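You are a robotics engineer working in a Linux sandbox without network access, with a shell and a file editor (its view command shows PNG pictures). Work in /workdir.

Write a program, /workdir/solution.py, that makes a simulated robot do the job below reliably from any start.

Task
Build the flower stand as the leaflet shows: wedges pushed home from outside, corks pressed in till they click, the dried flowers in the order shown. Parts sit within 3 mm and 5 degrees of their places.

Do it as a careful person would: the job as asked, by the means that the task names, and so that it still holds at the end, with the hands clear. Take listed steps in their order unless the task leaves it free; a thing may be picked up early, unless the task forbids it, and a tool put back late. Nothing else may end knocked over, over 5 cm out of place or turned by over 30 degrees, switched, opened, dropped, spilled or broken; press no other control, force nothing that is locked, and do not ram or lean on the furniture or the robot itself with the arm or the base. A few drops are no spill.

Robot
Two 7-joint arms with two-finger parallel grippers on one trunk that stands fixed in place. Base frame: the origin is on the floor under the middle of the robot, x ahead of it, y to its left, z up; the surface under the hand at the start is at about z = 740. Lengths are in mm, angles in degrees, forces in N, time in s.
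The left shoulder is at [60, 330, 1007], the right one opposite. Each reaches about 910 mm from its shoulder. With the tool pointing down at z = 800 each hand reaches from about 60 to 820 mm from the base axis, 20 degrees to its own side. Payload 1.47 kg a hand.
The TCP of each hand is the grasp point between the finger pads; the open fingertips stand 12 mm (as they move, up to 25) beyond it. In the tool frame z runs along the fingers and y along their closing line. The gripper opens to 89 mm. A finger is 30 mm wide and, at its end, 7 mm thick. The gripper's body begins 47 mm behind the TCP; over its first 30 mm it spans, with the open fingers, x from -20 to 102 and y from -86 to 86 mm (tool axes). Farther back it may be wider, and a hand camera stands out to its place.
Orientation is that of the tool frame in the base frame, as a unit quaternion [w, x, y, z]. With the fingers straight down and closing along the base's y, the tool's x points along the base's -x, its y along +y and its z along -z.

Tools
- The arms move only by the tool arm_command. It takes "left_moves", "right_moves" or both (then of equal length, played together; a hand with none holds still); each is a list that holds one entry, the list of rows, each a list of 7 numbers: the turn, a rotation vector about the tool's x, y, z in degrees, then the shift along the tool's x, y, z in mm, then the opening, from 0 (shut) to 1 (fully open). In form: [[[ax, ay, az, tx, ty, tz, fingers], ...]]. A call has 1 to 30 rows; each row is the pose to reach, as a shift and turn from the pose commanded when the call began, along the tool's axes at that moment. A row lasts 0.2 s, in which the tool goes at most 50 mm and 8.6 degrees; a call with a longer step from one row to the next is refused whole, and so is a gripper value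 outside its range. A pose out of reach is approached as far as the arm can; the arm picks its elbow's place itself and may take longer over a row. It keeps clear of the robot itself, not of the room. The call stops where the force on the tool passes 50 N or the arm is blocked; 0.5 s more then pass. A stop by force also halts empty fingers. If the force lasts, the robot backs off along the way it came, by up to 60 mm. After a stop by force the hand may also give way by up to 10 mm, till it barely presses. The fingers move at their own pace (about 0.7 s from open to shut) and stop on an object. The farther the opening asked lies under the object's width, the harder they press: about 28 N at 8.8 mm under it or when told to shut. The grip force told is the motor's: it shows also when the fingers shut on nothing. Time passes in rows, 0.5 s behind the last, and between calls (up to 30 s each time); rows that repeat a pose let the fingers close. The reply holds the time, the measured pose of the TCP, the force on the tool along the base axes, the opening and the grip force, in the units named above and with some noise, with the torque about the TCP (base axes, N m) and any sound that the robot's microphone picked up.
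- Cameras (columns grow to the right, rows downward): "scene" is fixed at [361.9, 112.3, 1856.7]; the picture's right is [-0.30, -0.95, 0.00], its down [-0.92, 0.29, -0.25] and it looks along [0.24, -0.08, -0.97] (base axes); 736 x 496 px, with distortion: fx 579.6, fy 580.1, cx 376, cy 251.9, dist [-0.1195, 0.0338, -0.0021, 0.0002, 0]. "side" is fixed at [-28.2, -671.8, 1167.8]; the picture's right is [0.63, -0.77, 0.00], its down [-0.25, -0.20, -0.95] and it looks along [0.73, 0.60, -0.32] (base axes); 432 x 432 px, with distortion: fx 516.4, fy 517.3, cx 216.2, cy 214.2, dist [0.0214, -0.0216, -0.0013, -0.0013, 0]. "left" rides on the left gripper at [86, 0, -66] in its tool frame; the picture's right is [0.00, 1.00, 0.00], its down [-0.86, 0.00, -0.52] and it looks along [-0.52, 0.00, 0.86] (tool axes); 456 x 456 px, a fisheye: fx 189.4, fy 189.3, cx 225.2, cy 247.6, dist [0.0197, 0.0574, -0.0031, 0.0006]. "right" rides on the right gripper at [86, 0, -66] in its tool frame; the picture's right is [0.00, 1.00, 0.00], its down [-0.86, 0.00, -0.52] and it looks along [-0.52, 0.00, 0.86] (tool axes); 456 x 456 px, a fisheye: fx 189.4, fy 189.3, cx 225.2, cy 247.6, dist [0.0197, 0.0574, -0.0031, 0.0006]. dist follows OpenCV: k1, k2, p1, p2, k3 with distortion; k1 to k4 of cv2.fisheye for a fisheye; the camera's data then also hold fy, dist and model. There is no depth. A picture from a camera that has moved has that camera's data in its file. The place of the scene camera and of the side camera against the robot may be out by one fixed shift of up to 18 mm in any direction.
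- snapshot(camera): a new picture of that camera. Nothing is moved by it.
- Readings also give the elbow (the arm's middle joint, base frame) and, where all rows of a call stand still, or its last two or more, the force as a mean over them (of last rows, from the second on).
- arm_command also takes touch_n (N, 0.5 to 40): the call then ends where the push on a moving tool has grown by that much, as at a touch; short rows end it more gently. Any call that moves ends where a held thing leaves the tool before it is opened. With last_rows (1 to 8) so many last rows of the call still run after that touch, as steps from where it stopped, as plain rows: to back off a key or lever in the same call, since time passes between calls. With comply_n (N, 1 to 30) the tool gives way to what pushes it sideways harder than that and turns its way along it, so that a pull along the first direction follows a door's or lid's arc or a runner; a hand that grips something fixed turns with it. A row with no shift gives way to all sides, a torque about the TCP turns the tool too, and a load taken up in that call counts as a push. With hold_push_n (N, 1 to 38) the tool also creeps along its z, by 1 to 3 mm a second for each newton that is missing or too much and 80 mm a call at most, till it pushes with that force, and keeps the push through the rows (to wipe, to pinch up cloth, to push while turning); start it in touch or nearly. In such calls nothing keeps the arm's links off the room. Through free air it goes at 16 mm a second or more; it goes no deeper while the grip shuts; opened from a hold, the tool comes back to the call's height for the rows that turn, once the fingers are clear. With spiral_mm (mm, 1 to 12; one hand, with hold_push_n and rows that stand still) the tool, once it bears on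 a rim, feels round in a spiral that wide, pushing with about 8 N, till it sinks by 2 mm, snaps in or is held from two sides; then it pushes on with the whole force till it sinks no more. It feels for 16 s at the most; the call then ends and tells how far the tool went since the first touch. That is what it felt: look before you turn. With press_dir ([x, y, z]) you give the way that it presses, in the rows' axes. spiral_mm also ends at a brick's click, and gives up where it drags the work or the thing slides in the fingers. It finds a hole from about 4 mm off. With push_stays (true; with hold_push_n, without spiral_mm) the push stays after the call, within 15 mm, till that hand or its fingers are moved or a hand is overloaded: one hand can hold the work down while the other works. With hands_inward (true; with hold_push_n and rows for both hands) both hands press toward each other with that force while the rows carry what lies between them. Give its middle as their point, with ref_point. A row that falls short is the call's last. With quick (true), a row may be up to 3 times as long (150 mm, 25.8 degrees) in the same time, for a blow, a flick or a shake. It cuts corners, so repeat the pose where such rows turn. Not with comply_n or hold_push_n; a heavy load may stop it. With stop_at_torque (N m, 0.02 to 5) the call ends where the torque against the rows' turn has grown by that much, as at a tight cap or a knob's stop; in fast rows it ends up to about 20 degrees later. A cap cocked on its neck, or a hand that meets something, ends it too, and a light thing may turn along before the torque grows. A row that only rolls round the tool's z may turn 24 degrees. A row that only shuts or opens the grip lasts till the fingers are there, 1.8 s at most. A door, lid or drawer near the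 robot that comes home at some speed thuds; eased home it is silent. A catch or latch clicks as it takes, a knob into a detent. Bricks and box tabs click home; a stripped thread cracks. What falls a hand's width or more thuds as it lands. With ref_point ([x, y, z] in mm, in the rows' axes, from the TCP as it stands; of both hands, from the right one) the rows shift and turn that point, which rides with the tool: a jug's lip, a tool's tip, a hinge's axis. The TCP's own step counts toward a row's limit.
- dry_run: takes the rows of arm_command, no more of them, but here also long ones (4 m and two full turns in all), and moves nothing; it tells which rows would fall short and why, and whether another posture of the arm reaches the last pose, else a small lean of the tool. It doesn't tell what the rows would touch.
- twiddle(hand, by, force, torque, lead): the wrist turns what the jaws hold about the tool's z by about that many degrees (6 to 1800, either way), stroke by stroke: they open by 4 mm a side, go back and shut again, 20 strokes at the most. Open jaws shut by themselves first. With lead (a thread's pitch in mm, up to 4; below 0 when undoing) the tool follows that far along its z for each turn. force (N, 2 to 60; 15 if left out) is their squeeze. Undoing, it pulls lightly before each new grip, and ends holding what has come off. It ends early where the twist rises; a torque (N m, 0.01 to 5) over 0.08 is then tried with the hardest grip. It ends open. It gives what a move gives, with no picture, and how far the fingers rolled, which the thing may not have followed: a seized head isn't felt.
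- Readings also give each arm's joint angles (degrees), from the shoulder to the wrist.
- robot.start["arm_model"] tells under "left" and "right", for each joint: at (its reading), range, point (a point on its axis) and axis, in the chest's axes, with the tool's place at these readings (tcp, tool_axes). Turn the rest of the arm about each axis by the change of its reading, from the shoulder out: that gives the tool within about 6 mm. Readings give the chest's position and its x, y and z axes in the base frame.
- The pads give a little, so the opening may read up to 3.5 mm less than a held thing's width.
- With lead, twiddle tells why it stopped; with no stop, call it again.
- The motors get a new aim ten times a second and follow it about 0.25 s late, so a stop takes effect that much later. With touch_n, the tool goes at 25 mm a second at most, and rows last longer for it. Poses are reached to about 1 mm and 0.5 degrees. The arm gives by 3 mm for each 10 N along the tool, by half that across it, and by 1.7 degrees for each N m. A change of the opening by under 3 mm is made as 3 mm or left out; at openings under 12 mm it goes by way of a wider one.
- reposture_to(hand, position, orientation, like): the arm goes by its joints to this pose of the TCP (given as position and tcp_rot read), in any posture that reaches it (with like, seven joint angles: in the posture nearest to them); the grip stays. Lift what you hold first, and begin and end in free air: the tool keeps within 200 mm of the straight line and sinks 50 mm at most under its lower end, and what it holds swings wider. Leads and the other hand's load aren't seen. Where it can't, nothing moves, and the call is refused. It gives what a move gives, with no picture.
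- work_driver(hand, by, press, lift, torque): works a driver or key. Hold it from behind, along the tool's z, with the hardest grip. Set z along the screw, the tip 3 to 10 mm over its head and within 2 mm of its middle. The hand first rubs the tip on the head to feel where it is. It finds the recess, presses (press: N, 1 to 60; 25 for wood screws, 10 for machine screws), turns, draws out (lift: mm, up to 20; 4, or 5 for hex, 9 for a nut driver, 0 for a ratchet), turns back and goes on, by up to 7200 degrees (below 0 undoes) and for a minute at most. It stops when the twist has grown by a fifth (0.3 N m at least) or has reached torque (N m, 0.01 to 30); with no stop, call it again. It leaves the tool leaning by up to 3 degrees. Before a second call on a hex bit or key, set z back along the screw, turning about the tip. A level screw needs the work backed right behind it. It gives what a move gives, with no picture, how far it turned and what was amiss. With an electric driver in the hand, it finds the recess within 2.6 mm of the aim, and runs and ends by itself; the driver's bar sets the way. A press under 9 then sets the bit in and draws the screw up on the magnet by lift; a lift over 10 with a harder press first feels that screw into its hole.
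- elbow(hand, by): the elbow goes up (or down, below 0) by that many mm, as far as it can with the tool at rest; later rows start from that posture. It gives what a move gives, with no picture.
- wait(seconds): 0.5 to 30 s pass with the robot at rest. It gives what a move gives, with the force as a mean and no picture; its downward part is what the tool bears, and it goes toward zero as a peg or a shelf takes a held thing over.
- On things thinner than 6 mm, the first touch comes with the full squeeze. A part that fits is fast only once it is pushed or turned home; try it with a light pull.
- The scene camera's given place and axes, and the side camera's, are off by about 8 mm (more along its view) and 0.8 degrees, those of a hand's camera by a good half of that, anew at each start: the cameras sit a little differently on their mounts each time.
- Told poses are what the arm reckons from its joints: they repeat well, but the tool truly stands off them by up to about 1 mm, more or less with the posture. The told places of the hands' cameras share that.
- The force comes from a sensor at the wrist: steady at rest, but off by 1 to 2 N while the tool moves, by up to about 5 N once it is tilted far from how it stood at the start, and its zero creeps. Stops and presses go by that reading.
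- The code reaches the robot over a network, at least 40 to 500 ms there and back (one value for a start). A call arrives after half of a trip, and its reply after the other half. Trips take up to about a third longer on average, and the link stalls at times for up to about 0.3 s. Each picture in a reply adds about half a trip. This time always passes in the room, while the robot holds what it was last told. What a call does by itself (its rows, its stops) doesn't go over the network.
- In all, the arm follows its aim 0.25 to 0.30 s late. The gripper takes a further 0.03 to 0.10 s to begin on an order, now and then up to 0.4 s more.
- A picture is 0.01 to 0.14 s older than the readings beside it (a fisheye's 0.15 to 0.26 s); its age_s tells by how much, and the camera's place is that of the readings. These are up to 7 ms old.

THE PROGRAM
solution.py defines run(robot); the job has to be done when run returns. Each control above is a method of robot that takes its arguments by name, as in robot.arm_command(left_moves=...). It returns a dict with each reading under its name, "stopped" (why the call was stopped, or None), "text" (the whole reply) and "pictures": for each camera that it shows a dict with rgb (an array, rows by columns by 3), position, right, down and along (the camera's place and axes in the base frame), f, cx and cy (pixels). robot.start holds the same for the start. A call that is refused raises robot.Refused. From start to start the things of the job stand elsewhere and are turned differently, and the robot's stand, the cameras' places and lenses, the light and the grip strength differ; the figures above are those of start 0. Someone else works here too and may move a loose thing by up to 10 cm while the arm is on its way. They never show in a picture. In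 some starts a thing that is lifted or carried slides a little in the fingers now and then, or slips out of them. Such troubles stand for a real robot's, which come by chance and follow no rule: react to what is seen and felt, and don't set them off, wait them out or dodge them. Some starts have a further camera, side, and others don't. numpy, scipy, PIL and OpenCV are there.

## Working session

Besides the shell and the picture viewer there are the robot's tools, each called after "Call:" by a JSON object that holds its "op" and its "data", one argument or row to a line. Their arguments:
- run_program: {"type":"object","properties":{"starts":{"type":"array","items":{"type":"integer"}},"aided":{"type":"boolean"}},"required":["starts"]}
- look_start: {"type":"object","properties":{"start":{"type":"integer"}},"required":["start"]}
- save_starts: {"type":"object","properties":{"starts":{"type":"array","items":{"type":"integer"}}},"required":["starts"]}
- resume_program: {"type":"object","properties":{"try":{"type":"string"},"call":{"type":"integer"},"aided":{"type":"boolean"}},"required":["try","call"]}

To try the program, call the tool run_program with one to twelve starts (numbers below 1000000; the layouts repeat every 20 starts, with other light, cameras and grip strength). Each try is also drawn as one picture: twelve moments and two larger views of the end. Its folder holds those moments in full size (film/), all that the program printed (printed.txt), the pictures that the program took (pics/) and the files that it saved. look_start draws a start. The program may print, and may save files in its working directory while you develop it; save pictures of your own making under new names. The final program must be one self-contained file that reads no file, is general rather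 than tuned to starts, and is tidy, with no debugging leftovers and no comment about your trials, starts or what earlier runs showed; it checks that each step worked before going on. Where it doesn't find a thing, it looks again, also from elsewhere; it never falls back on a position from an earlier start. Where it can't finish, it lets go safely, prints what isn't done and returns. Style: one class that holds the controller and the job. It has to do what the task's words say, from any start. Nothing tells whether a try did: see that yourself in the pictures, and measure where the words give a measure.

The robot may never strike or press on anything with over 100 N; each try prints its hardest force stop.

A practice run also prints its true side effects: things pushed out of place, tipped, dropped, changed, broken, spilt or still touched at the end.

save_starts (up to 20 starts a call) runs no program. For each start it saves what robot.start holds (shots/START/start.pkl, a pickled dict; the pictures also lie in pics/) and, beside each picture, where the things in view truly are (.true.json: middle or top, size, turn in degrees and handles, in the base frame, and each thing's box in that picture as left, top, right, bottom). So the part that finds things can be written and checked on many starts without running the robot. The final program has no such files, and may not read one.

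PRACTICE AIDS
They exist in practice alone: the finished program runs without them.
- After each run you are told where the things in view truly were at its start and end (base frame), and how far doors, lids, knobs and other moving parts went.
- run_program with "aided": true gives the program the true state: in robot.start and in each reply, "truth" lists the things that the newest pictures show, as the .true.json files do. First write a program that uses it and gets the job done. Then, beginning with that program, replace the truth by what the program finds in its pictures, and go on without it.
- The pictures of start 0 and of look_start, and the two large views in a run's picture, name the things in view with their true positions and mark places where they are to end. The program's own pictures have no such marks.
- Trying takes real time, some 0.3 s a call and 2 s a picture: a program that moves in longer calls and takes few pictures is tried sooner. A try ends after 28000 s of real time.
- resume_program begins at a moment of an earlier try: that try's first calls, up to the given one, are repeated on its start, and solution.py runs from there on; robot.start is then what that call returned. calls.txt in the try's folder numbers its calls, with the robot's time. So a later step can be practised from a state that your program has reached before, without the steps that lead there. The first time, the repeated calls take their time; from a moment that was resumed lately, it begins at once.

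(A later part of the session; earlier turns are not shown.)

```bash
cd /workdir; cat src/45_find.py
```

```text
    # ------------------------------------------------------------ searching pictures for things

    def cover(self, view, things, afresh=True):
        """Marks in the view how far away known things are, and which colour they account for."""
        eye, rays = view.pose[:3, 3], (self.rays[view.hand] @ view.pose[:3, :3].T).reshape(-1, 3)
        if afresh:
            to_table = (TABLE - eye[2]) / np.minimum(rays[:, 2], -1e-3)
            view.range = np.where(rays.any(1), self.depth(eye, rays, [view.gripper], 2.0), 0)
            beyond = eye[0] + to_table * rays[:, 0] < self.edge + 10
            view.accounted = {colour: beyond & (colour in ('oak', 'walnut', 'slate', 'cream')) for colour in COLOURS}
        for thing in things:
            depth = self.depth(eye, rays, [thing], 2.0)
            view.range = np.minimum(view.range, depth + 4)
            view.accounted[thing.shape.colour] |= depth < np.inf

    def votes(self, view, colour, points):
        """Whether the view shows that colour at the points (1) or not (-1), and whether they are hidden from it."""
        rows, columns = view.rgb.shape[:2]
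        pixels = self.project(view, points) + 0.5
        column = np.clip(pixels[..., 0], 0, columns - 1).astype(np.int32)
        row = np.clip(pixels[..., 1], 0, rows - 1).astype(np.int32)
        coarse = (row >> 1) * self.rays[view.hand].shape[1] + (column >> 1)
        distance = norm(points - view.pose[:3, 3].astype(points.dtype))
        seen, sharpness = view.range[coarse] > distance, np.minimum(1, 300 / distance) ** 4
        vote = self.colour_map(view, colour)[row, column]
        return sharpness * np.where(seen & ~(view.accounted[colour][coarse] & (vote > 0)), vote, 0), sharpness * ~seen

    def silhouette(self, model, poses, views, step=1):
        """For each pose, how much more of the thing's area shows its colour than not, and how much of it counts."""
        poses, (gain, counted) = poses.astype(np.float32), np.zeros((2, len(poses)))
        points = carry_all(poses, model.faces.points[::step].astype(np.float32))
        normals = step * model.faces.normals[::step].astype(np.float32) @ poses[:, :3, :3].transpose(0, 2, 1)
        for view in views:
            areas = np.maximum(dot(normals, unit(view.pose[:3, 3].astype(np.float32) - points)), 0)
            vote, hidden = self.votes(view, model.colour, points)
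            gain += dot(areas, vote - 0.1 * hidden)
            counted += dot(areas, np.abs(vote))
        return gain, counted

    def coloured_points(self, colour, views, points):
        """Those of the points at which the views agree on that colour."""
        votes = np.array([self.votes(view, colour, points)[0] for view in views])
        return points[votes.sum(0) > 0.3 * np.abs(votes).sum(0) + min(0.55, 0.25 * len(views))]

    def best_views(self, views, point, count):
        """The nearest views that have the point in the picture."""
        views = [view for view in views if self.in_picture(view, self.project(view, point))]
        return sorted(views, key=lambda view: norm(view.pose[:3, 3] - point))[:count]

    def guess_poses(self, kind, rest, seeds, count):
        """Random poses in that way of resting which put some point of the thing on one of the seeds."""
        model, random = SHAPES[kind], self.random
        poses = motions(np.zeros((count, 3)), np.outer(random.uniform(0, 360, count), Z)) @ rest
        anchors = model.middle + 0.8 * (random.choice(model.faces.points, count) - model.middle)
        poses[:, :3, 3] = random.choice(seeds, count) - dot(poses[:, :3, :3], anchors[:, None])
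        lowest = poses[:, 2, 3] + carry(rest, model.corners)[:, 2].min()
        level = TABLE + model.levels[np.abs(lowest[:, None] - TABLE - model.levels).argmin(1)]
        poses[:, 2, 3] += np.where((lowest < level + 10) | (kind in FLAT_THINGS), level - lowest, 0)
        return poses

    def sunk(self, kind, poses):
        """For each pose of a thing, how deep it would lie in the table or in the base of a tray."""
        corners = carry_all(poses, SHAPES[kind].corners)
        floor = np.full(corners.shape[:2], TABLE)
        for tray in self.known() * (kind not in LARGE_THINGS):
            if 'tray' in tray.kind:
                floor[(np.abs(carry(inverse(tray.pose), corners)[..., :2]) < (126, 116)).all(-1)] = TABLE + 8
        return np.maximum(0, (floor - corners[..., 2]).max(1))

    def climb(self, kind, poses, views, sizes, tilting):
        """Improves each pose by random steps of falling size, for the thing's silhouette to match the views."""
        model, trials = SHAPES[kind], 20
        for size in sizes:
            steps = self.random.normal(size=(len(poses), trials, 6)) * self.random.random((len(poses), trials, 1))
            steps[:, 0] = steps[:, :trials // 2, 2:5] = 0
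            steps = size * model.span * steps.reshape(-1, 6) * [1, 1, kind not in FLAT_THINGS, tilting, tilting, 1]
            tried = np.repeat(poses, trials, 0)
            middles = carry_all(tried, model.middle[None])[:, 0]
            tried[:, :3, 3] -= middles
            tried = motions(middles + steps[:, :3], steps[:, 3:] * 80 / model.span) @ tried
            tried[:, 2, 3] += self.sunk(kind, tried)
            gains = self.silhouette(model, tried, views, 2 if size > 0.1 else 1)[0].reshape(-1, trials)
            poses = tried[np.arange(len(poses)) * trials + gains.argmax(1)]
        order = np.argsort(-gains.max(1))
        return poses[order], gains.max(1)[order]

    @staticmethod
    def distinct(model, poses, share=0.5):
        """The poses without those that are much like an earlier one."""
        kept = []
        for place in poses:
            corners = carry_all(place @ model.symmetries, model.corners)
            if all(norm(corners - carry(other, model.corners)).max(1).min() > share * model.span for other in kept):
                kept.append(place)
        return np.array(kept)

    def at_rest(self, kind, place, within):
        """The pose of rest on a level surface that is near this pose, if there is one."""
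        model = SHAPES[kind]
        ups = (model.rests[:, None] @ model.symmetries)[..., 2, :3].reshape(-1, 3)
        if len(model.symmetries) > 2:
            ups = (model.rests @ turn(Z, 180 - heading(place[2])))[:, 2, :3]
        up = ups[np.argmax(ups @ place[2, :3])]
        if up @ place[2, :3] > np.cos(np.radians(6 + 150 / model.span)):
            place = about(carry(place, model.middle), tip_onto(place[:3, :3] @ up, Z)) @ place
            corners = carry(place, model.corners)
            gaps = TABLE + model.levels - corners[:, 2].min()
            if kind not in LARGE_THINGS and not any(
                    (np.abs(carry(inverse(thing.pose), corners)) < thing.shape.corners.max(0))[:, :2].all(1).any()
                    for thing in self.known() if thing.kind in LARGE_THINGS):
                gaps, within = gaps[:1], 2 * within
            place = moved(place, Z * gaps[np.abs(gaps).argmin()])
            if np.abs(gaps).min() < within and self.sunk(kind, place[None])[0] < 3:
                return place
        return None

    def rate(self, thing, views, free, stages, others):
        """Fits a thing to the views, and notes how well its edges and its colour then agree with them."""
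        thing.edges = self.agreement(self.fit([thing], views, [free], stages, others), [thing])
        gain, counted = self.silhouette(thing.shape, thing.pose[None], views)
        thing.fill = gain[0] / (counted[0] + 30)
        thing.score = (thing.edges + 0.3 * thing.fill + 0.07 * thing.level - 0.15 * (thing.pose[2, 2] < -0.5)
                       - 0.15 * (self.sunk(thing.kind, thing.pose[None])[0] > 4))
        return thing

    def try_pose(self, kind, place, level, views, others):
        """Fits a thing to the views from this pose, level or free to tilt."""
        thing = Record(kind=kind, shape=SHAPES[kind], pose=place, level=level)
        shifts, turns = ((4, 4, 0.1), (0.03, 0.03, 6)) if level else (3, 6)
        stages = WIDE_STAGES if kind in LARGE_THINGS else COLOUR_STAGES if kind == 'tube' else STAGES
        return self.rate(thing, views, freedom([thing], pose(self.middle(thing)), shifts, turns), stages, others)

    def along_stalk(self, model, place, views):
        """The pose of a flower that lies with its head there, and its stalk where the views show a thin line."""
        head = (model.neck + model.radius) / 2 * Z
        poses = motions(np.tile(carry(place, head), (240, 1)), np.outer(np.arange(0, 360, 1.5), Z))
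        poses = poses @ model.rests[1] @ pose(-head)
        line = carry_all(poses, np.outer(np.linspace(5, model.neck - 5, 25), Z))
        beside, ridges = 5 * poses[:, None, :3, 1], 0
        for view in views:
            left, middle, right = (sample(view.shades, self.project(view, line + side * beside)) for side in (-1, 0, 1))
            ridges += np.clip(dot(middle - left, middle - right), 0, 0.005).sum(1)
        return poses[np.argmax(ridges)]

    def lettering(self, place, views):
        """How much lighter a lying sign is near its top, where the lettering is, than at its foot."""
        top = np.array([(x, 2 * np.sign(place[2, 1]), z) for x in range(-12, 13, 2) for z in range(22, 27)])
        bands, lighter = carry(place, [top, top * (1, 1, -1) + 30 * Z]), 0
        for view in views:
            upper, lower = sample(view.shades, self.project(view, bands))[..., 0].mean(1)
            lighter += np.clip((upper - lower) / (upper + lower + 1e-6), -0.2, 0.2) / apart(view.pose, place) ** 2
        return lighter

    def tint_mismatch(self, place, views, others):
        """How badly a tube at about this pose accounts for the green in the views, which grows with each glass wall."""
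        middle, mismatch = carry(place, SHAPES['tube'].middle), 0
        grid = np.mgrid[-65:66:1.3, -19.5:20:1.3].reshape(2, -1).T
        for view in views:
            eye = view.pose[:3, 3]
            across = unit(np.cross(middle - eye, place[:3, 2]))
            points = middle + grid @ (unit(np.cross(across, middle - eye)), across)
            rays, pixels = unit(points - eye), self.project(view, points)
            bare = self.in_picture(view, pixels) & (self.depth(eye, rays, [*others, view.gripper], 1.5) == np.inf)
            if bare.sum() > 200:
                green = np.clip(sample(view.tints, pixels[None])[0, bare] @ (-0.15, 1, 0), -0.05, 0.15)
                poses = np.array([moved(place, along * place[:3, 2] + aside * across)
                                  for along in range(-5, 6) for aside in np.linspace(-1.5, 1.5, 5)])
                walls = tube_walls(carry_all(inverse(poses), eye[None]), rays[bare] @ poses[:, :3, :3])
                match = (unit(walls - walls.mean(1, keepdims=True)) @ unit(green - green.mean())).max()
                mismatch += np.log(1 - match ** 2)
        return mismatch

    def right_way_round(self, thing, views, others):
        """A lying sign or a loose tube as it was found, or turned end over end if the views speak for that."""
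        place, upright = thing.pose @ about(thing.shape.middle, turn(Y, 180)), thing.pose[2, 2] > 0.9
        if thing.kind == 'sign' and abs(place[2, 2]) < 0.7 and self.lettering(thing.pose, views) < 0:
            thing.pose = place
        if thing.kind == 'tube' and not (upright and thing.pose[2, 3] > TABLE + 4):
            as_found, turned_over = (self.tint_mismatch(way, views, others) for way in (thing.pose, place))
            self.log('tube ends %.2f' % (turned_over - as_found))  #DBG
            if turned_over + 0.25 * upright < as_found:
                return self.try_pose('tube', place, thing.level, views, others)
        return thing

    def best_fit(self, kind, seeds, views, others):
        """The pose in which a thing of that kind best accounts for the coloured points."""
        model, flat, poses = SHAPES[kind], kind in FLAT_THINGS, []
        for rest in model.rests:
            guesses = self.guess_poses(kind, rest, seeds, 300)
            poses += list(guesses[np.argsort(-self.silhouette(model, guesses, views, 3)[0])[:4]])
        poses, gains = self.climb(kind, np.array(poses), views, (0.35, 0.25, 0.2, 0.12), False)
        poses = self.distinct(model, poses[gains >= gains[0] - 0.5 * abs(gains[0])])[:6]
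        if kind in LARGE_THINGS:
            poses, gains = self.climb(kind, poses[:2], views, (0.25, 0.2, 0.15, 0.1, 0.1, 0.07, 0.05), False)
            place = self.at_rest(kind, poses[0], 12)
            fits = [self.try_pose(kind, poses[0] if place is None else place, place is not None, views, others)]
            fits += [self.try_pose(kind, fits[0].pose @ other, fits[0].level, views, others)
                     for other in LOOK_ALIKES[kind.split()[-1]]]
            if flat or max(thing.edges for thing in fits) > self.sure:
                return max(fits, key=lambda thing: thing.score)
        poses = self.distinct(model, [*poses, *[poses[0] @ about(model.middle, turn(axis, 180)) for axis in (X, Y, Z)]])
        poses, gains = self.climb(kind, poses, views, (0.2, 0.12, 0.08, 0.05), False)
        tilted, more = self.climb(kind, poses[:3], views, (0.25, 0.2, 0.15, 0.1, 0.07, 0.05), True)
        poses, gains, fits = np.r_[poses, tilted], np.r_[gains, more], []
        places = list(self.distinct(model, poses[gains >= gains.max() - 0.25 * abs(gains.max())], 0.25)[:8])
        places += [thing.was for thing in self.of_kind(kind) if thing.pose is None and thing.was is not None
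                   and norm(seeds - carry(thing.was, model.middle)).min() < model.span]
        if kind in FLOWERS:
            places.append(self.along_stalk(model, places[0], views))
        for place in places:
            fits.append(self.try_pose(kind, place, False, views, others))
            place = self.at_rest(kind, fits[-1].pose, 5)
            if place is not None:
                fits.append(self.try_pose(kind, place, True, views, others))
        return self.right_way_round(max(fits, key=lambda thing: thing.score), views, others)

    def search(self, kind, count, views, known, points):
        """Looks among the points for so many things of a kind that are none of the known things."""
        model, heights, found, doubtful = SHAPES[kind], self.relief(known)[-1], [], []
        seeds = self.coloured_points(model.colour, views, points)
        for _ in range(count + 4):
            if len(found) == count or len(seeds) < 2:
                break
            crowd = cKDTree(seeds).query_ball_point(seeds, model.span, return_length=True)
            middle = seeds[np.argmax(crowd * np.interp(seeds[:, 0] - self.edge, (380, 460), (1, 0.1)))]
            near = norm(seeds - middle) < 1.2 * model.span
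            chosen = self.best_views(views, middle.astype(float), 10 if kind in FLAT_THINGS else 6)
            thing = self.best_fit(kind, seeds[near], chosen, [*known, *found])
            self.log('search', kind, len(seeds), near.sum(), carry(thing.pose, model.middle).round(1), 'fill %.2f edges %.2f' % (thing.fill, thing.edges), thing.level)  #DBG
            if self.headroom(heights, [thing.pose], model.cloud)[0] > 30:
                seeds = seeds[~near]
            elif thing.fill > 0.3 and thing.edges > self.sure:
                found.append(thing)
                for view in views:
                    self.cover(view, [thing], afresh=False)
                seeds = self.coloured_points(model.colour, views, seeds)
            else:
                doubtful += [thing] * bool(thing.fill > 0 and thing.edges + 0.1 * thing.fill > 0.8 * self.sure)
                seeds = seeds[~near]
        for thing in sorted(doubtful, key=lambda each: -each.score):
            if len(found) < count and all(norm(self.middle(thing) - self.middle(each)) > model.span for each in found):
                found.append(thing)
                for view in views:
                    self.cover(view, [thing], afresh=False)
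        return found

    @staticmethod
    def middle(thing):
        return carry(thing.pose, thing.shape.middle)
```

```bash
cd /workdir; cat src/32_move.py src/15_free.py
```

```text
    # ------------------------------------------------------------ moving

    def tool(self, hand):
        axes = Rotation.from_quat(np.roll(self.state[hand + '_tcp_rot'], -1)).as_matrix()
        return pose(self.state[hand + '_position'], axes)

    def joints(self, hand):
        return np.array(self.state[hand + '_joint angles'])

    def width(self, hand):
        return self.state[hand + '_grip_width']

    def force(self, hand):
        return np.array(self.state[hand + '_wrist_force'])

    def command(self, control, **arguments):
        """Makes a call that moves the robot, and follows what the hand holds."""
        self.state = control(**arguments)
        self.after_call(control, arguments)  #DBG
        self.clicked |= any(sound in str(self.state.get('heard')) for sound in ('snap', 'click'))
        if self.load:
            hand, thing = self.load.hand, self.load.thing
            if 'left the tool' in (self.state['stopped'] or ''):
                self.state = {**self.robot.wait(seconds=1), 'stopped': self.state['stopped']}
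            thing.pose = self.tool(hand) @ inverse(self.load.grasp.pose)
            if self.width(hand) < 1.4:
                self.load = None
                self.lose(thing)
                raise RuntimeError(f'the {thing.kind} slipped out of the fingers')
            if self.width(hand) < self.load.grasp.least - 1:
                self.load.grasp.least, self.load.handicap = 0, 60
                raise RuntimeError(f'the {thing.kind} has turned in the fingers')

    def go(self, hand, *goals, pace=44.0, **options):
        """Moves the tool straight from goal to goal, by so many mm a row; returns how far it ends from the last."""
        steps, last = [], self.tool(hand)
        for goal in goals:
            count = int(max(apart(last, goal) / pace, norm(turn_between(last, goal)) / 7.8)) + 1
            steps, last = steps + [blend(last, goal, (k + 1) / count) for k in range(count)], goal
        steps += [last] * (len(steps) > 1 and not options)
        for some in np.array_split(steps, (len(steps) + 25) // 26):
            start = self.tool(hand)
            rows = [[*turn_between(start, step), *(inverse(start) @ step)[:3, 3], self.openings[hand] / WIDEST]
                    for step in some]
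            self.command(self.robot.arm_command, **{hand + '_moves': [np.round(rows, 3).tolist()]}, **options)
            if self.state['stopped'] or apart(self.tool(hand), some[-1]) > 5:
                break
        return apart(self.tool(hand), last)

    def grip(self, hand, opening):
        self.openings[hand] = opening
        self.go(hand, self.tool(hand))

    def feel(self, hand, force, *goals):
        """Goes slowly from goal to goal till the tool meets something; returns how far it ends from the last."""
        return self.go(hand, *goals, pace=5, touch_n=force)

    def push_down(self, hand, force, aside=np.zeros(3), **options):
        tool = self.tool(hand)
        self.go(hand, *[moved(tool, aside * share) for share in (0.4, 0.8, 1, 1)], hold_push_n=force,
                press_dir=(-tool[2, :3]).round(4).tolist(), **options)

    def ground(self):
        """A height map of the table, the leaflet and the arms' mounts, with room for whatever stands beside the kit."""
        x, y = (np.arange(size) + corner for size, corner in zip(MAP_SIZE, MAP_CORNER))
        leaflet = max(self.edge, 400) + EDGE_TO_LEAFLET
        slope = TABLE + 1.7 * (x - leaflet)
        ahead = np.select([x < 175, x < self.edge - 3, x < leaflet + 35], [TABLE, 0, TABLE], slope)
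        beside = np.select([y < min(self.breadth, default=-500) - 100, y > max([395, *self.breadth]) + 200],
                           [TABLE + 60, 2000], 0)
        heights = np.maximum(ahead[:, None].astype(np.float32), beside.astype(np.float32))
        for hand in HANDS:
            cv2.circle(heights, (self.shoulder(hand)[:2] - MAP_CORNER)[::-1].astype(int).tolist(), 115, 1090, -1)
        return heights.ravel()

    def relief(self, things):
        """Height maps of the ground and these things; each has them wider by a further margin."""
        heights = self.ground()
        for thing in things:
            points = carry(thing.pose, thing.shape.cloud).astype(np.float32)
            np.maximum.at(heights, cells(points), points[:, 2])
        maps = [cv2.morphologyEx(heights.reshape(MAP_SIZE), cv2.MORPH_CLOSE, np.ones((3, 3)))]
        for size in (3, 5, 7, 13):
            maps.append(cv2.dilate(maps[-1], cv2.getStructuringElement(cv2.MORPH_ELLIPSE, (size, size))))
        return maps

    @staticmethod
    def headroom(heights, poses, cloud):
        """For each pose, how far the cloud stays above the height map."""
        points = carry_all(np.asarray(poses, np.float32), cloud)
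        return (points[..., 2] - heights.ravel()[cells(points)]).min(1)

    def arm_room(self, heights, hand, joints):
        """For each posture, how far the wrist and the forearm stay above the height map."""
        elbows, wrists = self.forward(hand, joints)[3][:, [3, 5], None].transpose(1, 0, 2, 3)
        points = np.concatenate([wrists + share * (elbows - wrists) + ARM_GIRTH
                                 for share in (0, 0.15, 0.3, 0.5, 0.75, 1)], 1)
        return (points[..., 2] - heights.ravel()[cells(points)]).min(1)

    def bulk(self, hand):
        """Points on the gripper and on what it holds, in the tool's frame."""
        loaded = self.load and self.load.hand == hand
        widths = round(self.width(hand)), round(self.width(hand) if loaded else self.openings[hand])
        cloud = gripper_cloud(max(widths), min(widths))
        if loaded:
            cloud = np.r_[cloud, carry(inverse(self.load.grasp.pose), self.load.thing.shape.cloud[::5])]
        return cloud.astype(np.float32)

    def obstacles(self):
        return self.known(self.load.thing) if self.load else self.known()

    def safe_height(self):
        """The height to keep above while things stand in unknown places."""
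        heights = [thing.shape.corners[:, 2].max() + 25 for thing in self.things if thing.pose is None]
        return TABLE + max(heights, default=0)

    def nearness(self, hand, joints):
        """For each posture of this arm, how far it is from the other arm."""
        bones = []
        for side, angles in ((hand, joints), (other_hand(hand), self.joints(other_hand(hand))[None])):
            frame, tcp, _, points = self.forward(side, angles)
            camera = tcp + frame @ (95, 0, -60)
            chain = np.stack([points[:, 3], points[:, 5], tcp - 200 * frame[..., 2], tcp, camera], 1)
            bones.append(np.concatenate([chain[:, 1:] + share * (chain[:, :-1] - chain[:, 1:])
                                         for share in (0, 0.33, 0.67)], 1))
        return norm(bones[0][:, :, None] - bones[1][0]).min((1, 2))

    def ascent(self, hand, start, joints):
        """Poses and postures straight above this one; higher up they draw in where the arm is too short."""
        inward = unit((self.shoulder(hand) - start[:3, 3]) * (1, 1, 0))
        poses, postures, pulls = [start], [joints], np.array([0, 8, 16, 28])
        for step in range(12):
            options = [moved(poses[-1], 25 * Z + pull * inward) for pull in pulls]
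            found, strain = self.postures(hand, options, postures[-1])
            best = np.argmin(strain + (0.1 if step > 1 else 2) * pulls)
            if np.isinf(strain[best]) or poses[-1][2, 3] > 1150:
                break
            poses, postures = poses + [options[best]], postures + [found[best]]
        return np.array(poses), np.array(postures)

    def route(self, hand, goal, by_rows):
        """The way to a pose: up, across as low as is clear, and down; by rows if no joint has to swing far."""
        (joints,), (strain,) = self.postures(hand, [goal])
        if np.isinf(strain):
            raise RuntimeError('a pose is out of reach')
        ups, leaving = self.ascent(hand, self.tool(hand), self.joints(hand))
        downs, coming = self.ascent(hand, goal, joints)
        heights, cloud, routes = self.relief(self.obstacles())[-1], self.bulk(hand), []
        lowest = [carry_all(poses, cloud)[..., 2].min(1) for poses in (ups, downs)]
        for level in self.safe_height() + np.arange(0, 400, 15):
            up, down = (min(np.searchsorted(low, level), len(low) - 1) for low in lowest)
            postures, change = np.linspace(leaving[up], coming[down], 41), np.abs(coming[down] - leaving[up])
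            across = self.tool_poses(hand, postures)
            across[:, :3, 3] += np.linspace((ups[up] - across[0])[:3, 3], (downs[down] - across[-1])[:3, 3], 41)
            room = min(self.headroom(heights, across, cloud).min(), self.arm_room(heights, hand, postures).min() + 10)
            plain = by_rows and postures[:, 5].min() > 15 and change[2] < 25 and change[4] < 70 and abs(joints[6]) < 160
            routes.append(Record(room=room, plain=plain, up=ups[:up + 1], across=across, down=downs[down::-1],
                                 postures=np.r_[postures, coming[:down]]))
            if room > (15 if plain else 35):
                break
        return max(routes, key=lambda route: route.room)

    def follow(self, hand, *goals):
        """Goes by rows through free air; returns whether the hand got there, and backs off if it met something."""
        if not goals or self.go(hand, *goals) < 4:
            return True
        if 'force' in (self.state['stopped'] or '') or norm(self.force(hand)) > 8:
            self.go(hand, moved(self.tool(hand), 40 * Z), pace=15)
            raise RuntimeError('the hand met something on its way')
        return False

    def swing(self, hand, poses, postures):
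        """Goes through these poses by the joints, in pieces that are nearly straight; by rows where that is refused."""
        points = poses[:, :3, 3]
        stray = norm(points - np.linspace(points[0], points[-1], len(points))).max()
        marks = np.linspace(0, len(poses) - 1, 2 + int(np.sqrt(stray / 35))).astype(int)
        for first, last in zip(marks, marks[1:]):
            try:
                self.command(self.robot.reposture_to, hand=hand, position=points[last].tolist(),
                             orientation=np.roll(Rotation.from_matrix(poses[last, :3, :3]).as_quat(), 1).tolist(),
                             like=postures[last].tolist())
            except self.robot.Refused:
                self.log('REFUSED', hand, points[first].round(), points[last].round(), self.joints(hand).round(), postures[last].round(), len(marks) - 1)  #DBG
                self.follow(hand, *thin_out(poses[first:last + 1]))
            if apart(self.tool(hand), poses[last]) > 15:
                break

    def travel(self, hand, goal, by_rows=True):
        """Takes the hand to a pose in free air."""
        route = self.route(hand, goal, by_rows)
        if goal is not AT_EASE[hand]:
            if route.room < 0:
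                self.rest(hand)
                raise RuntimeError('there is no clear way')
            if self.nearness(hand, route.postures).min() < ARMS_APART:
                self.rest(other_hand(hand))
        up, across, down = map(thin_out, (route.up, route.across, route.down))
        if route.plain:
            if not self.follow(hand, *up, route.up[-1], *across, route.down[0], *down, goal):
                self.travel(hand, goal, False)
            return
        self.follow(hand, *up or route.up)
        self.swing(hand, route.across, route.postures)
        if apart(self.tool(hand), route.down[0]) > 5 or not self.follow(hand, *down):
            raise RuntimeError('the hand did not get there')

    def rest(self, hand):
        if apart(self.tool(hand), AT_EASE[hand]) > 20:
            self.travel(hand, AT_EASE[hand])


def sample(picture, pixels):
    return cv2.remap(picture, pixels, None, cv2.INTER_LINEAR)


def freedom(members, frame, shifts, turns):
    """A way for things or views to move together in a fit, with the spread to expect along the frame's axes."""
    return Record(members=members, frame=frame, motion=pose(), spread=np.r_[shifts * np.ones(3), turns * np.ones(3)])


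def among(thing, things):
    return any(thing is other for other in things)


# ---------------------------------------------------------------- the arms

JOINT_LIMITS = np.array([[-170, -110, -170, 24, -170, -85, -169], [170, 110, 170, 168, 170, 170, 169]])
EASY_JOINTS = np.array([[-120, -60, -70, 42, -95, 10, -150], [120, 75, 70, 150, 95, 130, 150]])
JOINT_WEIGHTS = np.array([0, 0, 1.2, 0, 0.5, 0, 0.02]) * 1e-4
WIDEST, STAND_OFF, ARMS_APART = 89.0, 60.0, 190.0
AT_EASE = {'left': tool_pose((260, 460, 1080), 215), 'right': tool_pose((260, -460, 1080), 145)}
SURVEYED = {'left': np.array([600.0, 280, 1030]), 'right': np.array([600.0, -280, 1030])}
SURVEY_ROUND = np.array([(-130, -220, 0), (80, -190, 0), (120, 0, 0), (70, 200, 0), (-130, 220, 0)])
CAMERA_AND_WRIST = [block(34, 34, -80, -44, x=94), block(40, 30, -80, -60, x=58), block(30, 44, -128, -82, x=-47),
                    rod(100, -270, -150)]
ARM_GIRTH = np.array([(0, 0, -55), (45, 0, -35), (-45, 0, -35), (0, 45, -35), (0, -45, -35)])
OPEN_FINGERS = shape('black', [block(30, 8, -25, 9.7, y=y + 0.5) for y in (-48.6, 48.6)], spacing=1.5)
MAP_CORNER, MAP_SIZE = np.array([0, -800]), np.array([1000, 1600])


def fingertip(opening):
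    """How far the fingertips stand beyond the TCP at this opening."""
    return np.sqrt(55 ** 2 - (opening / 2 - 9) ** 2) - 30


@lru_cache(maxsize=None)
def gripper_shape(opening):
    """Blocks for the finger plates and their ribs, then for the links and the body."""
    tip, half = fingertip(opening), opening / 2
    fingers = [(31, 7, tip - 42, tip, 3.5), (16, 7, tip - 42, tip - 6, 10.5), (32, 22, tip - 54, tip - 36, 12),
               (32, 38, -50, tip - 52, 19)]
    solids = [block(*sizes, y=side * (half + out)) for *sizes, out in fingers for side in (-1, 1)]
    return Record(solids=np.array([*solids, block(64, 106, -150, -47, x=7)]), middle=-50 * Z, radius=125.0)


@lru_cache(maxsize=None)
def gripper_cloud(opening, shut_to, coming=0.0):
    """Points on all that the gripper sweeps as it comes so far along its axis and shuts to that width."""
    solids = np.r_[gripper_shape(opening).solids, CAMERA_AND_WRIST] + [0, 0, -coming / 2, 0, 0, coming / 2, 0]
    fingers = np.r_[solids[:4], gripper_shape(shut_to).solids[:2]]
    return np.r_[surface(fingers, 5.5), surface(solids[4:] + np.array([0, 0, 0, 3, 3, 3, 0]), 13)].astype(np.float32)


def cells(points):
    """Where the points fall in a flattened height map of square millimetres."""
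    row, column = (np.clip(points[..., k] - MAP_CORNER[k], 0, MAP_SIZE[k] - 1).astype(np.int32) for k in (0, 1))
    return row * MAP_SIZE[1] + column
```

```bash
cd /workdir; cat src/30_arm.py; cat tmp/t29.py; cat tmp/t30.py
```

```text
    # ------------------------------------------------------------ kinematics

    def read_arm(self, hand):
        start = self.robot.start
        model = start['arm_model'][hand]
        chest = pose(start['chest position'], np.array(start['chest axes']).T)
        axes = unit(np.array(model['axis']) @ chest[:3, :3].T)
        return Record(at=np.array(model['at']), range=np.array(model['range']), axes=axes,
                      skew=np.cross(np.eye(3), axes[:, None]), points=carry(chest, model['point']),
                      tool=self.tool(hand))

    def forward(self, hand, joints):
        """Tool axes, TCP, joint axes and joint points for each row of joint angles."""
        arm = self.arms[hand]
        change = np.radians(joints - arm.at)[..., None, None]
        turns = np.eye(3) + np.sin(change) * arm.skew + (1 - np.cos(change)) * (arm.skew @ arm.skew)
        frame, offset = np.tile(np.eye(3), (len(joints), 1, 1)), np.zeros((len(joints), 3))
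        axes, points = [], []
        for k in range(7):
            axes.append(frame @ arm.axes[k])
            points.append(frame @ arm.points[k] + offset)
            frame = frame @ turns[:, k]
            offset = points[k] - frame @ arm.points[k]
        return (frame @ arm.tool[:3, :3], frame @ arm.tool[:3, 3] + offset,
                np.stack(axes, 1), np.stack(points, 1))

    def tool_poses(self, hand, joints):
        poses = np.tile(pose(), (len(joints), 1, 1))
        poses[:, :3, :3], poses[:, :3, 3], _, _ = self.forward(hand, joints)
        return poses

    @staticmethod
    def strain(joints):
        """How awkward postures are, and the slope of that by joint."""
        beyond = joints - np.clip(joints, EASY_JOINTS[0], EASY_JOINTS[1])
        return ((joints ** 2) @ JOINT_WEIGHTS + (beyond ** 2).sum(-1) / 200,
                2 * joints * JOINT_WEIGHTS + beyond / 100)

    def upright_posture(self, hand, poses):
        """A first guess at the joints: elbow up, arm in one plane, the last joint turned to suit."""
        arm = self.arms[hand]
        wrist = poses[:, :3, 3] - 240 * poses[:, :3, 2] - arm.points[0]
        joints = np.tile([0.0, 20, 0, 95, 0, 70, 0], (len(poses), 1))
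        joints[:, 0] = heading(wrist.T) * arm.axes[0, 2]
        frame, _, axes, _ = self.forward(hand, joints)
        rest = frame.transpose(0, 2, 1) @ poses[:, :3, :3]
        roll = np.degrees(np.arctan2(rest[:, 1, 0] - rest[:, 0, 1], rest[:, 0, 0] + rest[:, 1, 1]))
        joints[:, 6] = roll * np.sum(axes[:, 6] * frame[:, :, 2], -1)
        return joints

    def postures(self, hand, poses, like=None):
        """Joint angles for each pose, and their strain: infinite where the pose is out of reach."""
        poses = np.asarray(poses)
        joints = self.upright_posture(hand, poses) if like is None else np.zeros((len(poses), 7)) + like
        for step in range(22):
            frame, tcp, axes, points = self.forward(hand, joints)
            twist = Rotation.from_matrix(poses[:, :3, :3] @ frame.transpose(0, 2, 1)).as_rotvec()
            error = np.concatenate([(poses[:, :3, 3] - tcp) / 300, twist], 1)
            columns = np.concatenate([np.cross(axes, tcp[:, None] - points) / 300, axes], 2)
            rows = columns.transpose(0, 2, 1)
            drift = np.zeros_like(joints)
            if like is None and step < 16:
                drift = np.clip(-self.strain(joints)[1], -0.25, 0.25)
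            wanted = error[..., None] - rows @ drift[..., None]
            change = drift + (columns @ np.linalg.solve(rows @ columns + 4e-4 * np.eye(6), wanted))[..., 0]
            change /= np.maximum(1, np.abs(change).max(1, keepdims=True) / 0.45)
            joints = np.clip(joints + np.degrees(change), JOINT_LIMITS[0], JOINT_LIMITS[1])
            if like is not None and norm(error).max() < 1e-3:
                break
        return joints, np.where(norm(error) < 4e-3, self.strain(joints)[0], np.inf)
from replay import *
import time
ims=[]
for seed in range(6):
    b,views,k=restore(14,139,58); b.random=np.random.default_rng(seed)
    t=[t for t in b.things if t.pose is None][0]; t0=time.time()
    b.find_lost(views,k['more']['place'],140,['cork']); print(seed,'%.1f'%(time.time()-t0),b.lines[0], None if t.pose is None else t.pose[:3,2])
    if seed<3 and t.pose is not None: ims+=[show(b,v,[t],at=centre(t),r=50,size=250) for v in views]
save(ims,3)
# forearm in 137
b,views,k=restore(14,137,78); b.sight(views)
q=np.array([[-6,60,42,79,83,30,-135.]]); f,tcp,ax,pts=b.forward('left',q); print(tcp,f[0]); print(pts[0])
for t in b.known():
    c=carry(t.pose,t.shape.cloud); a,e=pts[0,3],pts[0,5]; s=np.clip((c-a)@(e-a)/((e-a)@(e-a)),0,1); d=norm(c-a-s[:,None]*(e-a)); 
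    if d.min()<130: print(t.kind,d.min().round(),s[d.argmin()].round(2),c[d.argmin()])
print(b.arm_room(b.relief(b.obstacles())[-1],'left',q), b.edge)
from replay import *
b,views,k=restore(14,137,78); b.sight(views)
q=np.array([[-6,60,42,79,83,30,-135.]]); f,tcp,ax,pts=b.forward('left',q)
top=np.array([550.33,134.83,928.52]); d=top-pts[0,5]
print('along forearm axis',d@ax[0,4],'along axis 6',d@ax[0,5],'third',d@np.cross(ax[0,4],ax[0,5]), ax[0,4],ax[0,5], unit(pts[0,5]-pts[0,3]))
# draw on scene and side pictures of some starts
ims=[]
for l in (0,3):
  st=start0(l); b=Quiet(Record(start=st)); b.lines=[]
  for cam in ('scene','side'):
    if cam not in st['pictures']: continue
    p=st['pictures'][cam]; R=np.array([p['right'],p['down'],p['along']]); K=np.array([[p['f'],0,p['cx']],[0,p.get('fy',p['f']),p['cy']],[0,0,1]])
    im=cv2.resize(p['rgb'][...,::-1].copy(),None,fx=1.3,fy=1.3)
    def pr(P): return (1.3*cv2.projectPoints((np.array(P,float)-p['position'])@R.T,np.zeros(3),np.zeros(3),K,np.array(p['dist'],float))[0][:,0]).astype(int)
    for h in HANDS:
        f,tcp,ax,pts=b.forward(h,b.joints(h)[None]); w=pts[0,5]
        for a,c in ((pts[0,3],w),(w,pts[0,6])): cv2.line(im,*map(tuple,pr([a,c])),(0,255,0),1)
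        for s in (-100,-50,50,100): cv2.circle(im,tuple(pr([w+s*ax[0,5]])[0]),3,(0,0,255) if s>0 else (255,0,0),-1)
        for s in (-100,-50,50,100): cv2.circle(im,tuple(pr([pts[0,3]+s*ax[0,3]])[0]),3,(0,0,255) if s>0 else (255,0,0),-1)
    ims.append(im)
save(ims[:2],2)
```

```bash
cd /workdir; cat src/55_plan.py
```

```text
    # ------------------------------------------------------------ planning

    def shoulder(self, hand):
        return self.arms[hand].points[0]

    def reach_costs(self, hand, tools, heights, *ways):
        """The strain of each tool pose and of the poses on the ways from it; infinite where the arm can't do them."""
        costs = np.full(len(tools), np.inf)
        near = np.flatnonzero(norm(tools[:, :3, 3] - 170 * tools[:, :3, 2] - self.shoulder(hand)) < 735)
        if len(near):
            joints, strain = self.postures(hand, tools[near])
            strain += 0.004 * np.abs(joints - self.joints(hand)).sum(1)
            costs[near] = np.where(self.arm_room(heights, hand, joints) > 8, strain, np.inf)
            for way in ways:
                fine = costs[near] < np.inf
                near, joints = near[fine], joints[fine]
                if len(near):
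                    farther, strain = self.postures(hand, way[near], joints)
                    costs[near] += np.where(self.arm_room(heights, hand, farther) > 8, 0.3 * strain, np.inf)
        return costs

    def hold_costs(self, places, options, maps, away, seated=False):
        """What it costs to hold a thing, by place, hand, grasp and symmetry; places holds the symmetries of each.

        The hand has to come and go both along its own axis and by the shift away, which is in the thing's frame at
        a seat and else in the base frame.
        """
        shorts = [pose(unit(away) * (grasp.short or 0) * seated) for grasp in options]
        tools = places[:, None] @ np.array([short @ grasp.pose for short, grasp in zip(shorts, options)])[:, None]
        lifted = tools.copy()
        lifted[..., :3, 3] += places[:, None, :, :3, :3] @ away if seated else away
        lean, roll = np.degrees(np.arccos(np.clip(-tools[..., 2, 2], -1, 1))), np.degrees(np.abs(tools[..., 2, 1]))
        room, camera_low = np.full(lean.shape, np.inf), tools[..., 2, :] @ (86, 0, -66 - STAND_OFF, 1) < TABLE + 35
        for k, grasp in enumerate(options):
            cloud = gripper_cloud(grasp.opening, grasp.width, STAND_OFF)
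            left = (lean[:, k] < 93) & (roll[:, k] < 25) & (grasp.short is not None or not seated)
            for heights, cost in zip(maps, (13, 8, 3, 1, 0)):
                for poses in (tools, lifted)[:1 + away[:2].any()]:
                    if left.any():
                        left[left] = self.headroom(heights, poses[:, k][left], cloud) > 0.8
                room[:, k][left] = cost * (0.4 if seated else 1) + grasp.cost / 2
        costs, clear = np.full((2, *room.shape), np.inf), room < np.inf
        tools, lifted = tools[clear], lifted[clear]
        for cost, hand in zip(costs, HANDS):
            cost[clear] = self.reach_costs(hand, tools, maps[-1], lifted, tools @ shift(z=-STAND_OFF))
        noise = self.random.exponential(0.01 + min(self.setbacks, 3), (2, 1, *room.shape[1:]))
        return np.moveaxis(costs + room + (lean / 70) ** 2 + (roll / 7) ** 2 + 7 * camera_low + noise, 0, 1)

    def best_hold(self, places, options, maps):
        """The hand, the grasp and the one of the places that suit best."""
        costs = self.hold_costs(places[None], options, maps, 30 * Z)[0]
        if costs.min() == np.inf:
            raise RuntimeError('no hand gets at it')
        hand, grasp, place = np.unravel_index(costs.argmin(), costs.shape)
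        return HANDS[hand], options[grasp], place

    def free_table(self, things, lowest=TABLE):
        """A flat map of how far each point is from these things, the leaflet, and ground under the lowest height."""
        heights = self.relief(things)[0]
        free = ((lowest <= heights) & (heights <= TABLE)).astype(np.uint8)
        return cv2.distanceTransform(free, cv2.DIST_L2, 5).ravel()

    def parking_places(self, thing, count):
        """Random poses in which the thing may be put down on the bare table, many of them at its front edge."""
        model, random, ways = thing.shape, self.random, STEPS[thing.kind].parked
        if thing.pose[2, 2] < 0.9 and not self.load or self.giving_up:
            ways = [*ways, pose(axes=thing.pose[:3, :3])]
        spots = random.uniform((self.edge + 50, -450, 0), (790, 450, 0), (30 * count, 3))
        if thing.kind in ('wedge', 'sign'):
            spots[::2, 0] = self.edge + random.uniform(30, 44, 15 * count)
        places = motions(spots, np.outer(random.uniform(0, 360, len(spots)), Z))
        places = places @ random.choice(ways, len(spots)) @ pose(-model.middle)
        points = carry_all(places, np.r_[model.corners, random.choice(model.cloud, 50)])
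        places[:, 2, 3] += TABLE - points[:, :len(model.corners), 2].min(1)
        room = np.minimum(self.free_table(self.known(thing))[cells(points)], 520 - np.abs(points[..., 1]))
        return places[room.min(1) > 20][:count]

    @staticmethod
    def variants(thing):
        """The poses in which the thing looks as it does now; the first of a round thing has its y level."""
        spin = heading(thing.pose[2]) if len(thing.shape.symmetries) > 2 else 0
        return thing.pose @ turn(Z, spin) @ thing.shape.symmetries

    def plan(self, thing, parks=0, more=()):
        """The first move on the cheapest way of a thing to a seat, over so many places on the table if that helps.

        It tells the hand and the grasp, which may be one of those more, the thing's pose as it is to be taken, and
        where it goes: to a seat, turned by a symmetry, if its turn has come, or else to a place on the table.
        """
        model, maps, seats = thing.shape, self.relief(self.known(thing)), self.free_seats(thing.kind)
        usual, poses = len(GRASPS[thing.kind]), self.variants(thing)
        options = GRASPS[thing.kind] + ([self.load.grasp] if self.load else list(more))
        if self.load:
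            source = np.full((2, len(options), 1), np.inf)
            source[HANDS.index(self.load.hand), -1] = 0
        else:
            source = self.hold_costs(poses[None], options, maps, 60 * Z)[0]
            source[..., 1:] += DETOUR / 2 * (thing.kind == 'sign')
        goals = np.array([self.seat_pose(thing.kind, seat) @ model.symmetries for seat in seats])
        seating = self.hold_costs(goals, options, maps, STEPS[thing.kind].entry, True)
        due = thing.kind == self.open_step()[0] and not self.giving_up
        totals = [np.where(due, seating + source.min(2)[..., None] + (self.load.handicap if self.load else 0), np.inf)]
        if parks and source.min() < np.inf:
            places = self.parking_places(thing, parks)[:, None] @ model.symmetries[::1 + len(poses) // 12]
            parking = self.hold_costs(places, options, maps, 60 * Z)
            own = parking[:, :, :usual].min(3).reshape(len(places), -1)
            if thing.kind in FLOWERS:
                parking = self.hold_costs(shift(z=8) @ places, options, maps, 60 * Z)
            onward = DETOUR + (own + seating[:, :, :usual].min((0, 3)).ravel()).min(1)
            onward = np.minimum(onward, DETOUR + (own + (own + onward[:, None]).min(0)).min(1))
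            onward = onward if due and not more else np.minimum(onward, 60)
            totals.append(parking + source.min(2)[..., None] + onward[:, None, None, None])
        total = min(totals, key=np.min)
        place, hand, grasp, symmetry = np.unravel_index(total.argmin(), total.shape)
        move = Record(cost=total.min(), thing=thing, hand=HANDS[hand], grasp=options[grasp], seat=None,
                      pose=poses[source[hand, grasp].argmin()])
        if total is totals[0]:
            move.seat, move.symmetry = seats[place], model.symmetries[symmetry]
        else:
            move.place = places[place, symmetry]
        return move

    def loose_grasps(self, thing):
        """Random grasps from above that get some hold of the thing as it lies: enough to take it to a freer place."""
        random, count = self.random, 9000 // min(len(thing.shape.symmetries), 8)
        points = carry(thing.pose, random.permutation(thing.shape.cloud)[:600])
        lines = [heading(axis) for other in (thing, *self.of_kind('parts tray')) if other.pose is not None
                 for axis in other.pose[:3, :3].T if abs(axis[2]) < 0.6]
        yaws = random.choice(lines, count) + 7.5 * random.integers(48, size=count) * (random.random(count) < 0.8)
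        leans = random.choice((0, 0, 6, 12, 20, 30, 45), count) * random.choice((-1, 1), count)
        tips = (motions(random.choice(points, count), np.outer(yaws + 90 * random.integers(4, size=count), Z))
                @ motions(random.uniform((-14, 0, -10), (14, 0, -2), (count, 3)), np.outer(180 - leans, Y)))
        tips[:, 2, 3] = np.maximum(tips[:, 2, 3], max(TABLE, points[:, 2].min()) + 1.3 + 16 * np.abs(tips[:, 2, 0]))
        found = []
        for tip in tips:
            local = (points - tip[:3, 3]) @ tip[:3, :3]
            between = local[(np.abs(local[:, 0]) < 17) & (local[:, 2] < 0.5)]
            if len(between) < 10 or local[:, 2].min() < -42:
                continue
            ends = between[:, 1].min(), between[:, 1].max()
            on_pads = between[(np.abs(between[:, 0]) < 11) & (between[:, 2] < -2.5)]
            patches = [on_pads[np.abs(on_pads[:, 1] - end) < 0.6] for end in ends]
            if all(map(len, patches)):
                a, b = (patch.mean(0) for patch in patches)
                width, askew = 2 * round((ends[1] - ends[0]) / 2), norm((a - b) * (1, 0, 1)) / norm(a - b)
                lever = norm(carry(tip, (a + b) / 2) - self.middle(thing))
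                if 4 < width < 70 and askew < 0.5:
                    grip = inverse(self.variants(thing)[0]) @ tip @ shift(0, sum(ends) / 2, -fingertip(width))
                    found.append(Record(pose=grip, width=width, least=2, opening=width + 8, short=None,
                                        cost=8 * askew + (lever / 25) ** 2 - 14 / max(a[2], b[2])))
        return found

    def way_out(self, thing, *waiting):
        """A move that takes the thing out of a tight spot, or one that first takes away what is in the way of that."""
        near = [(norm((self.middle(other) - self.middle(thing))[:2]), other)
                for other in self.known(thing, *waiting, *self.stand()) if other.kind in STEPS]
        near = [other for distance, other in sorted(near, key=lambda pair: pair[0]) if distance < 220]
        loose = leaning_grasps(thing.shape) if thing.kind in FLOWERS else self.loose_grasps(thing)
        options, costs = GRASPS[thing.kind] + loose, []
        for count in range(len(near) + 1):
            maps = self.relief(self.known(thing, *near[:count]))
            costs.append(self.hold_costs(self.variants(thing)[None], options, maps, 60 * Z).min((0, 1, 3)))
            if costs[-1].min() < 9:
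                break
        count = np.argmin(np.min(costs, 1) + 4 * np.sqrt(np.arange(len(costs))))
        self.log('way out', thing.kind, len(options), np.min(costs, 1).round(1), [other.kind for other in near[:count]])  #DBG
        if count:
            return self.way_out(near[count - 1], thing, *waiting)
        return self.plan(thing, 150, [options[k] for k in np.argsort(costs[0])[:12]])

    def vantages(self, hands, point, count, leans=(0, 25), backs=(55, 80, 115, 160, 210)):
        """A hand and poses of its tool from which it sees the point closely and from different sides."""
        rows = np.array([(yaw, lean, back) for yaw in range(0, 360, 20) for lean in leans for back in backs])
        tools = np.array([tool_pose(point, yaw, lean) @ shift(-20, 0, -back) for yaw, lean, back in rows])
        rays = carry_all(tools, np.array([[86, 0, -66]]))[:, 0] - point
        heights, cloud = self.relief(self.obstacles())[-1], gripper_cloud(WIDEST, 0)
        clear = self.headroom(np.maximum(heights, self.safe_height() - 20), tools, cloud) > 20
        hidden = self.depth(point, unit(rays), self.obstacles(), 2.0) < norm(rays)
        choices = []
        for hand in hands:
            costs = rows[:, 2] / 25 + 6 * hidden + self.reach_costs(hand, tools, heights)
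            costs = np.where(clear, costs + self.random.random(len(rows)), np.inf)
            joints = self.postures(hand, tools)[0]
            chosen, total = [], 0
            for _ in range(count):
                chosen, total = chosen + [costs.argmin()], total + costs.min()
                costs = costs + np.interp(unit(rays) @ unit(rays[chosen[-1]]), (0.6, 0.96, 1), (0, 9, 24))
            chosen.sort(key=lambda k: joints[k, 6] * -np.sign(self.joints(hand)[6]))
            choices.append((total, hand, tools[chosen]))
        total, hand, tools = min(choices, key=lambda choice: choice[0])
        if total == np.inf:
            raise RuntimeError('no camera gets a view')
        self.openings[hand] = WIDEST
        return hand, tools

    def site_costs(self, sites, free, shunned):
        """How unhandy it is to build with the plinth at each of the poses; it should keep off the shunned things."""
        parts, rails = (min(HANDS, key=lambda hand: norm(self.shoulder(hand) - self.middle(self.of_kind(kind)[0])))
                        if self.of_kind(kind)[0].pose is not None else side
                        for kind, side in (('parts tray', 'right'), ('dark rail', 'left')))
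        row = carry_all(sites, np.array([(x, ROW_Y, 0) for x in (-135, 0, 135)]))
        reaches = np.c_[norm((row - self.shoulder(parts))[..., :2]) - 640,
                        norm((row[:, 1] - self.shoulder(rails))[:, :2]) - 650]
        facing = dot(sites[:, :2, 1], unit((row[:, 1] - self.shoulder(parts) * (1, 0.5, 0))[:, :2]))
        tall = self.free_table([thing for thing in self.known(*self.stand()) if thing.kind in FLOWERS], 0)
        return (((np.maximum(reaches, 0) / 30) ** 2).sum(1) + 8 * (1 - facing)
                + (np.maximum(0, 170 - self.free_table(shunned, 0)[cells(row)].min(1)) / 20) ** 2 * bool(shunned)
                + (np.maximum(0, 130 - tall[cells(row)].min(1)) / 30) ** 2
                + (np.maximum(0, 45 - free[cells(carry_all(sites, self.plinth.shape.corners))].min(1)) / 18) ** 2)

    def drag_ways(self, shunned):
        """Clear ways on which the plinth can slide to a handier place, the best first."""
        shares, start = np.linspace(0, 1, 19)[:, None], self.plinth.pose
        free, outline = self.free_table(self.known(*self.stand())), surface([block(244, 100, 0, 0)], 12)
        outline = outline[(np.abs(outline[:, :2]) > (121, 49)).any(1)].astype(np.float32)
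        begin = np.array([*start[:2, 3], heading(start[:, 0])])
        ends = self.random.uniform((self.edge + 60, -220, begin[2] - 215), (720, 220, begin[2] + 215), (20000, 3))
        costs = self.site_costs(self.planar(ends), free, shunned) + np.abs(ends - begin) @ (0.002, 0.002, 0.003)
        fits = free[cells(carry_all(self.planar(ends), outline))].min(1) > 10
        useful = np.flatnonzero(fits & (costs < self.site_costs(start[None], free, shunned)[0] - 1))
        ends = np.repeat(ends[useful[np.argsort(costs[useful])][:1500]], 4, 0)
        bends = self.random.normal(size=ends.shape) * (35, 35, 20) * (np.arange(len(ends)) % 4)[:, None]
        ways = (1 - shares) * begin + shares * ends[:, None] + 2 * shares * (1 - shares) * bends[:, None]
        ways = self.planar(ways.reshape(-1, 3)).reshape(-1, len(shares), 4, 4)
        room = np.reshape([free[cells(carry_all(way, outline))].min(1) for way in ways.astype(np.float32)],
                          (-1, len(shares)))
        return ways[(room >= np.minimum(8, room[:, :1] - 0.5 + 40 * shares.T)).all(1)]

    def plan_drag(self, posts, shunned):
        """A hand, one of the posts, a grasp of it and the plinth's way to a handier place; None if there is none."""
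        ways, heights, holds = self.drag_ways(shunned), self.relief(self.known(*self.stand()))[-1], []
        for post in posts:
            around = self.relief([thing for thing in self.stand() if thing is not post])[1]
            for grasp in DRAGS:
                grip = STEPS['post'].seats[post.seat] @ grasp.pose
                cloud = gripper_cloud(grasp.opening, grasp.width, STAND_OFF)
                if self.headroom(around, [self.plinth.pose @ grip], cloud)[0] > 0.8:
                    holds.append(Record(post=post, grasp=grasp, grip=grip, cloud=cloud))
        for way in ways[np.unique(np.geomspace(1, len(ways), 25).astype(int)) - 1] if len(ways) and holds else []:
            tools, choices = np.array([way[::3] @ hold.grip for hold in holds]), []
            for hand in HANDS:
                joints, strain = self.postures(hand, tools.reshape(-1, 4, 4))
                leaps = np.abs(np.diff(joints.reshape(len(holds), -1, 7), axis=1)).max((1, 2))
                strain = np.where(leaps < 80, strain.reshape(len(holds), -1).max(1), np.inf)
                choices += [Record(cost=cost + hold.grasp.cost, hand=hand, way=way, **vars(hold))
                            for cost, hold, poses in zip(strain, holds, tools)
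                            if cost < 10 and self.headroom(heights, poses, hold.cloud).min() > 5]
            if choices:
                return min(choices, key=lambda choice: choice.cost)
        return None

    @staticmethod
    def planar(rows):
        """Poses on the table from rows of x, y and yaw."""
        return motions(np.c_[rows[:, :2], np.full(len(rows), TABLE)], np.outer(rows[:, 2], Z))
```

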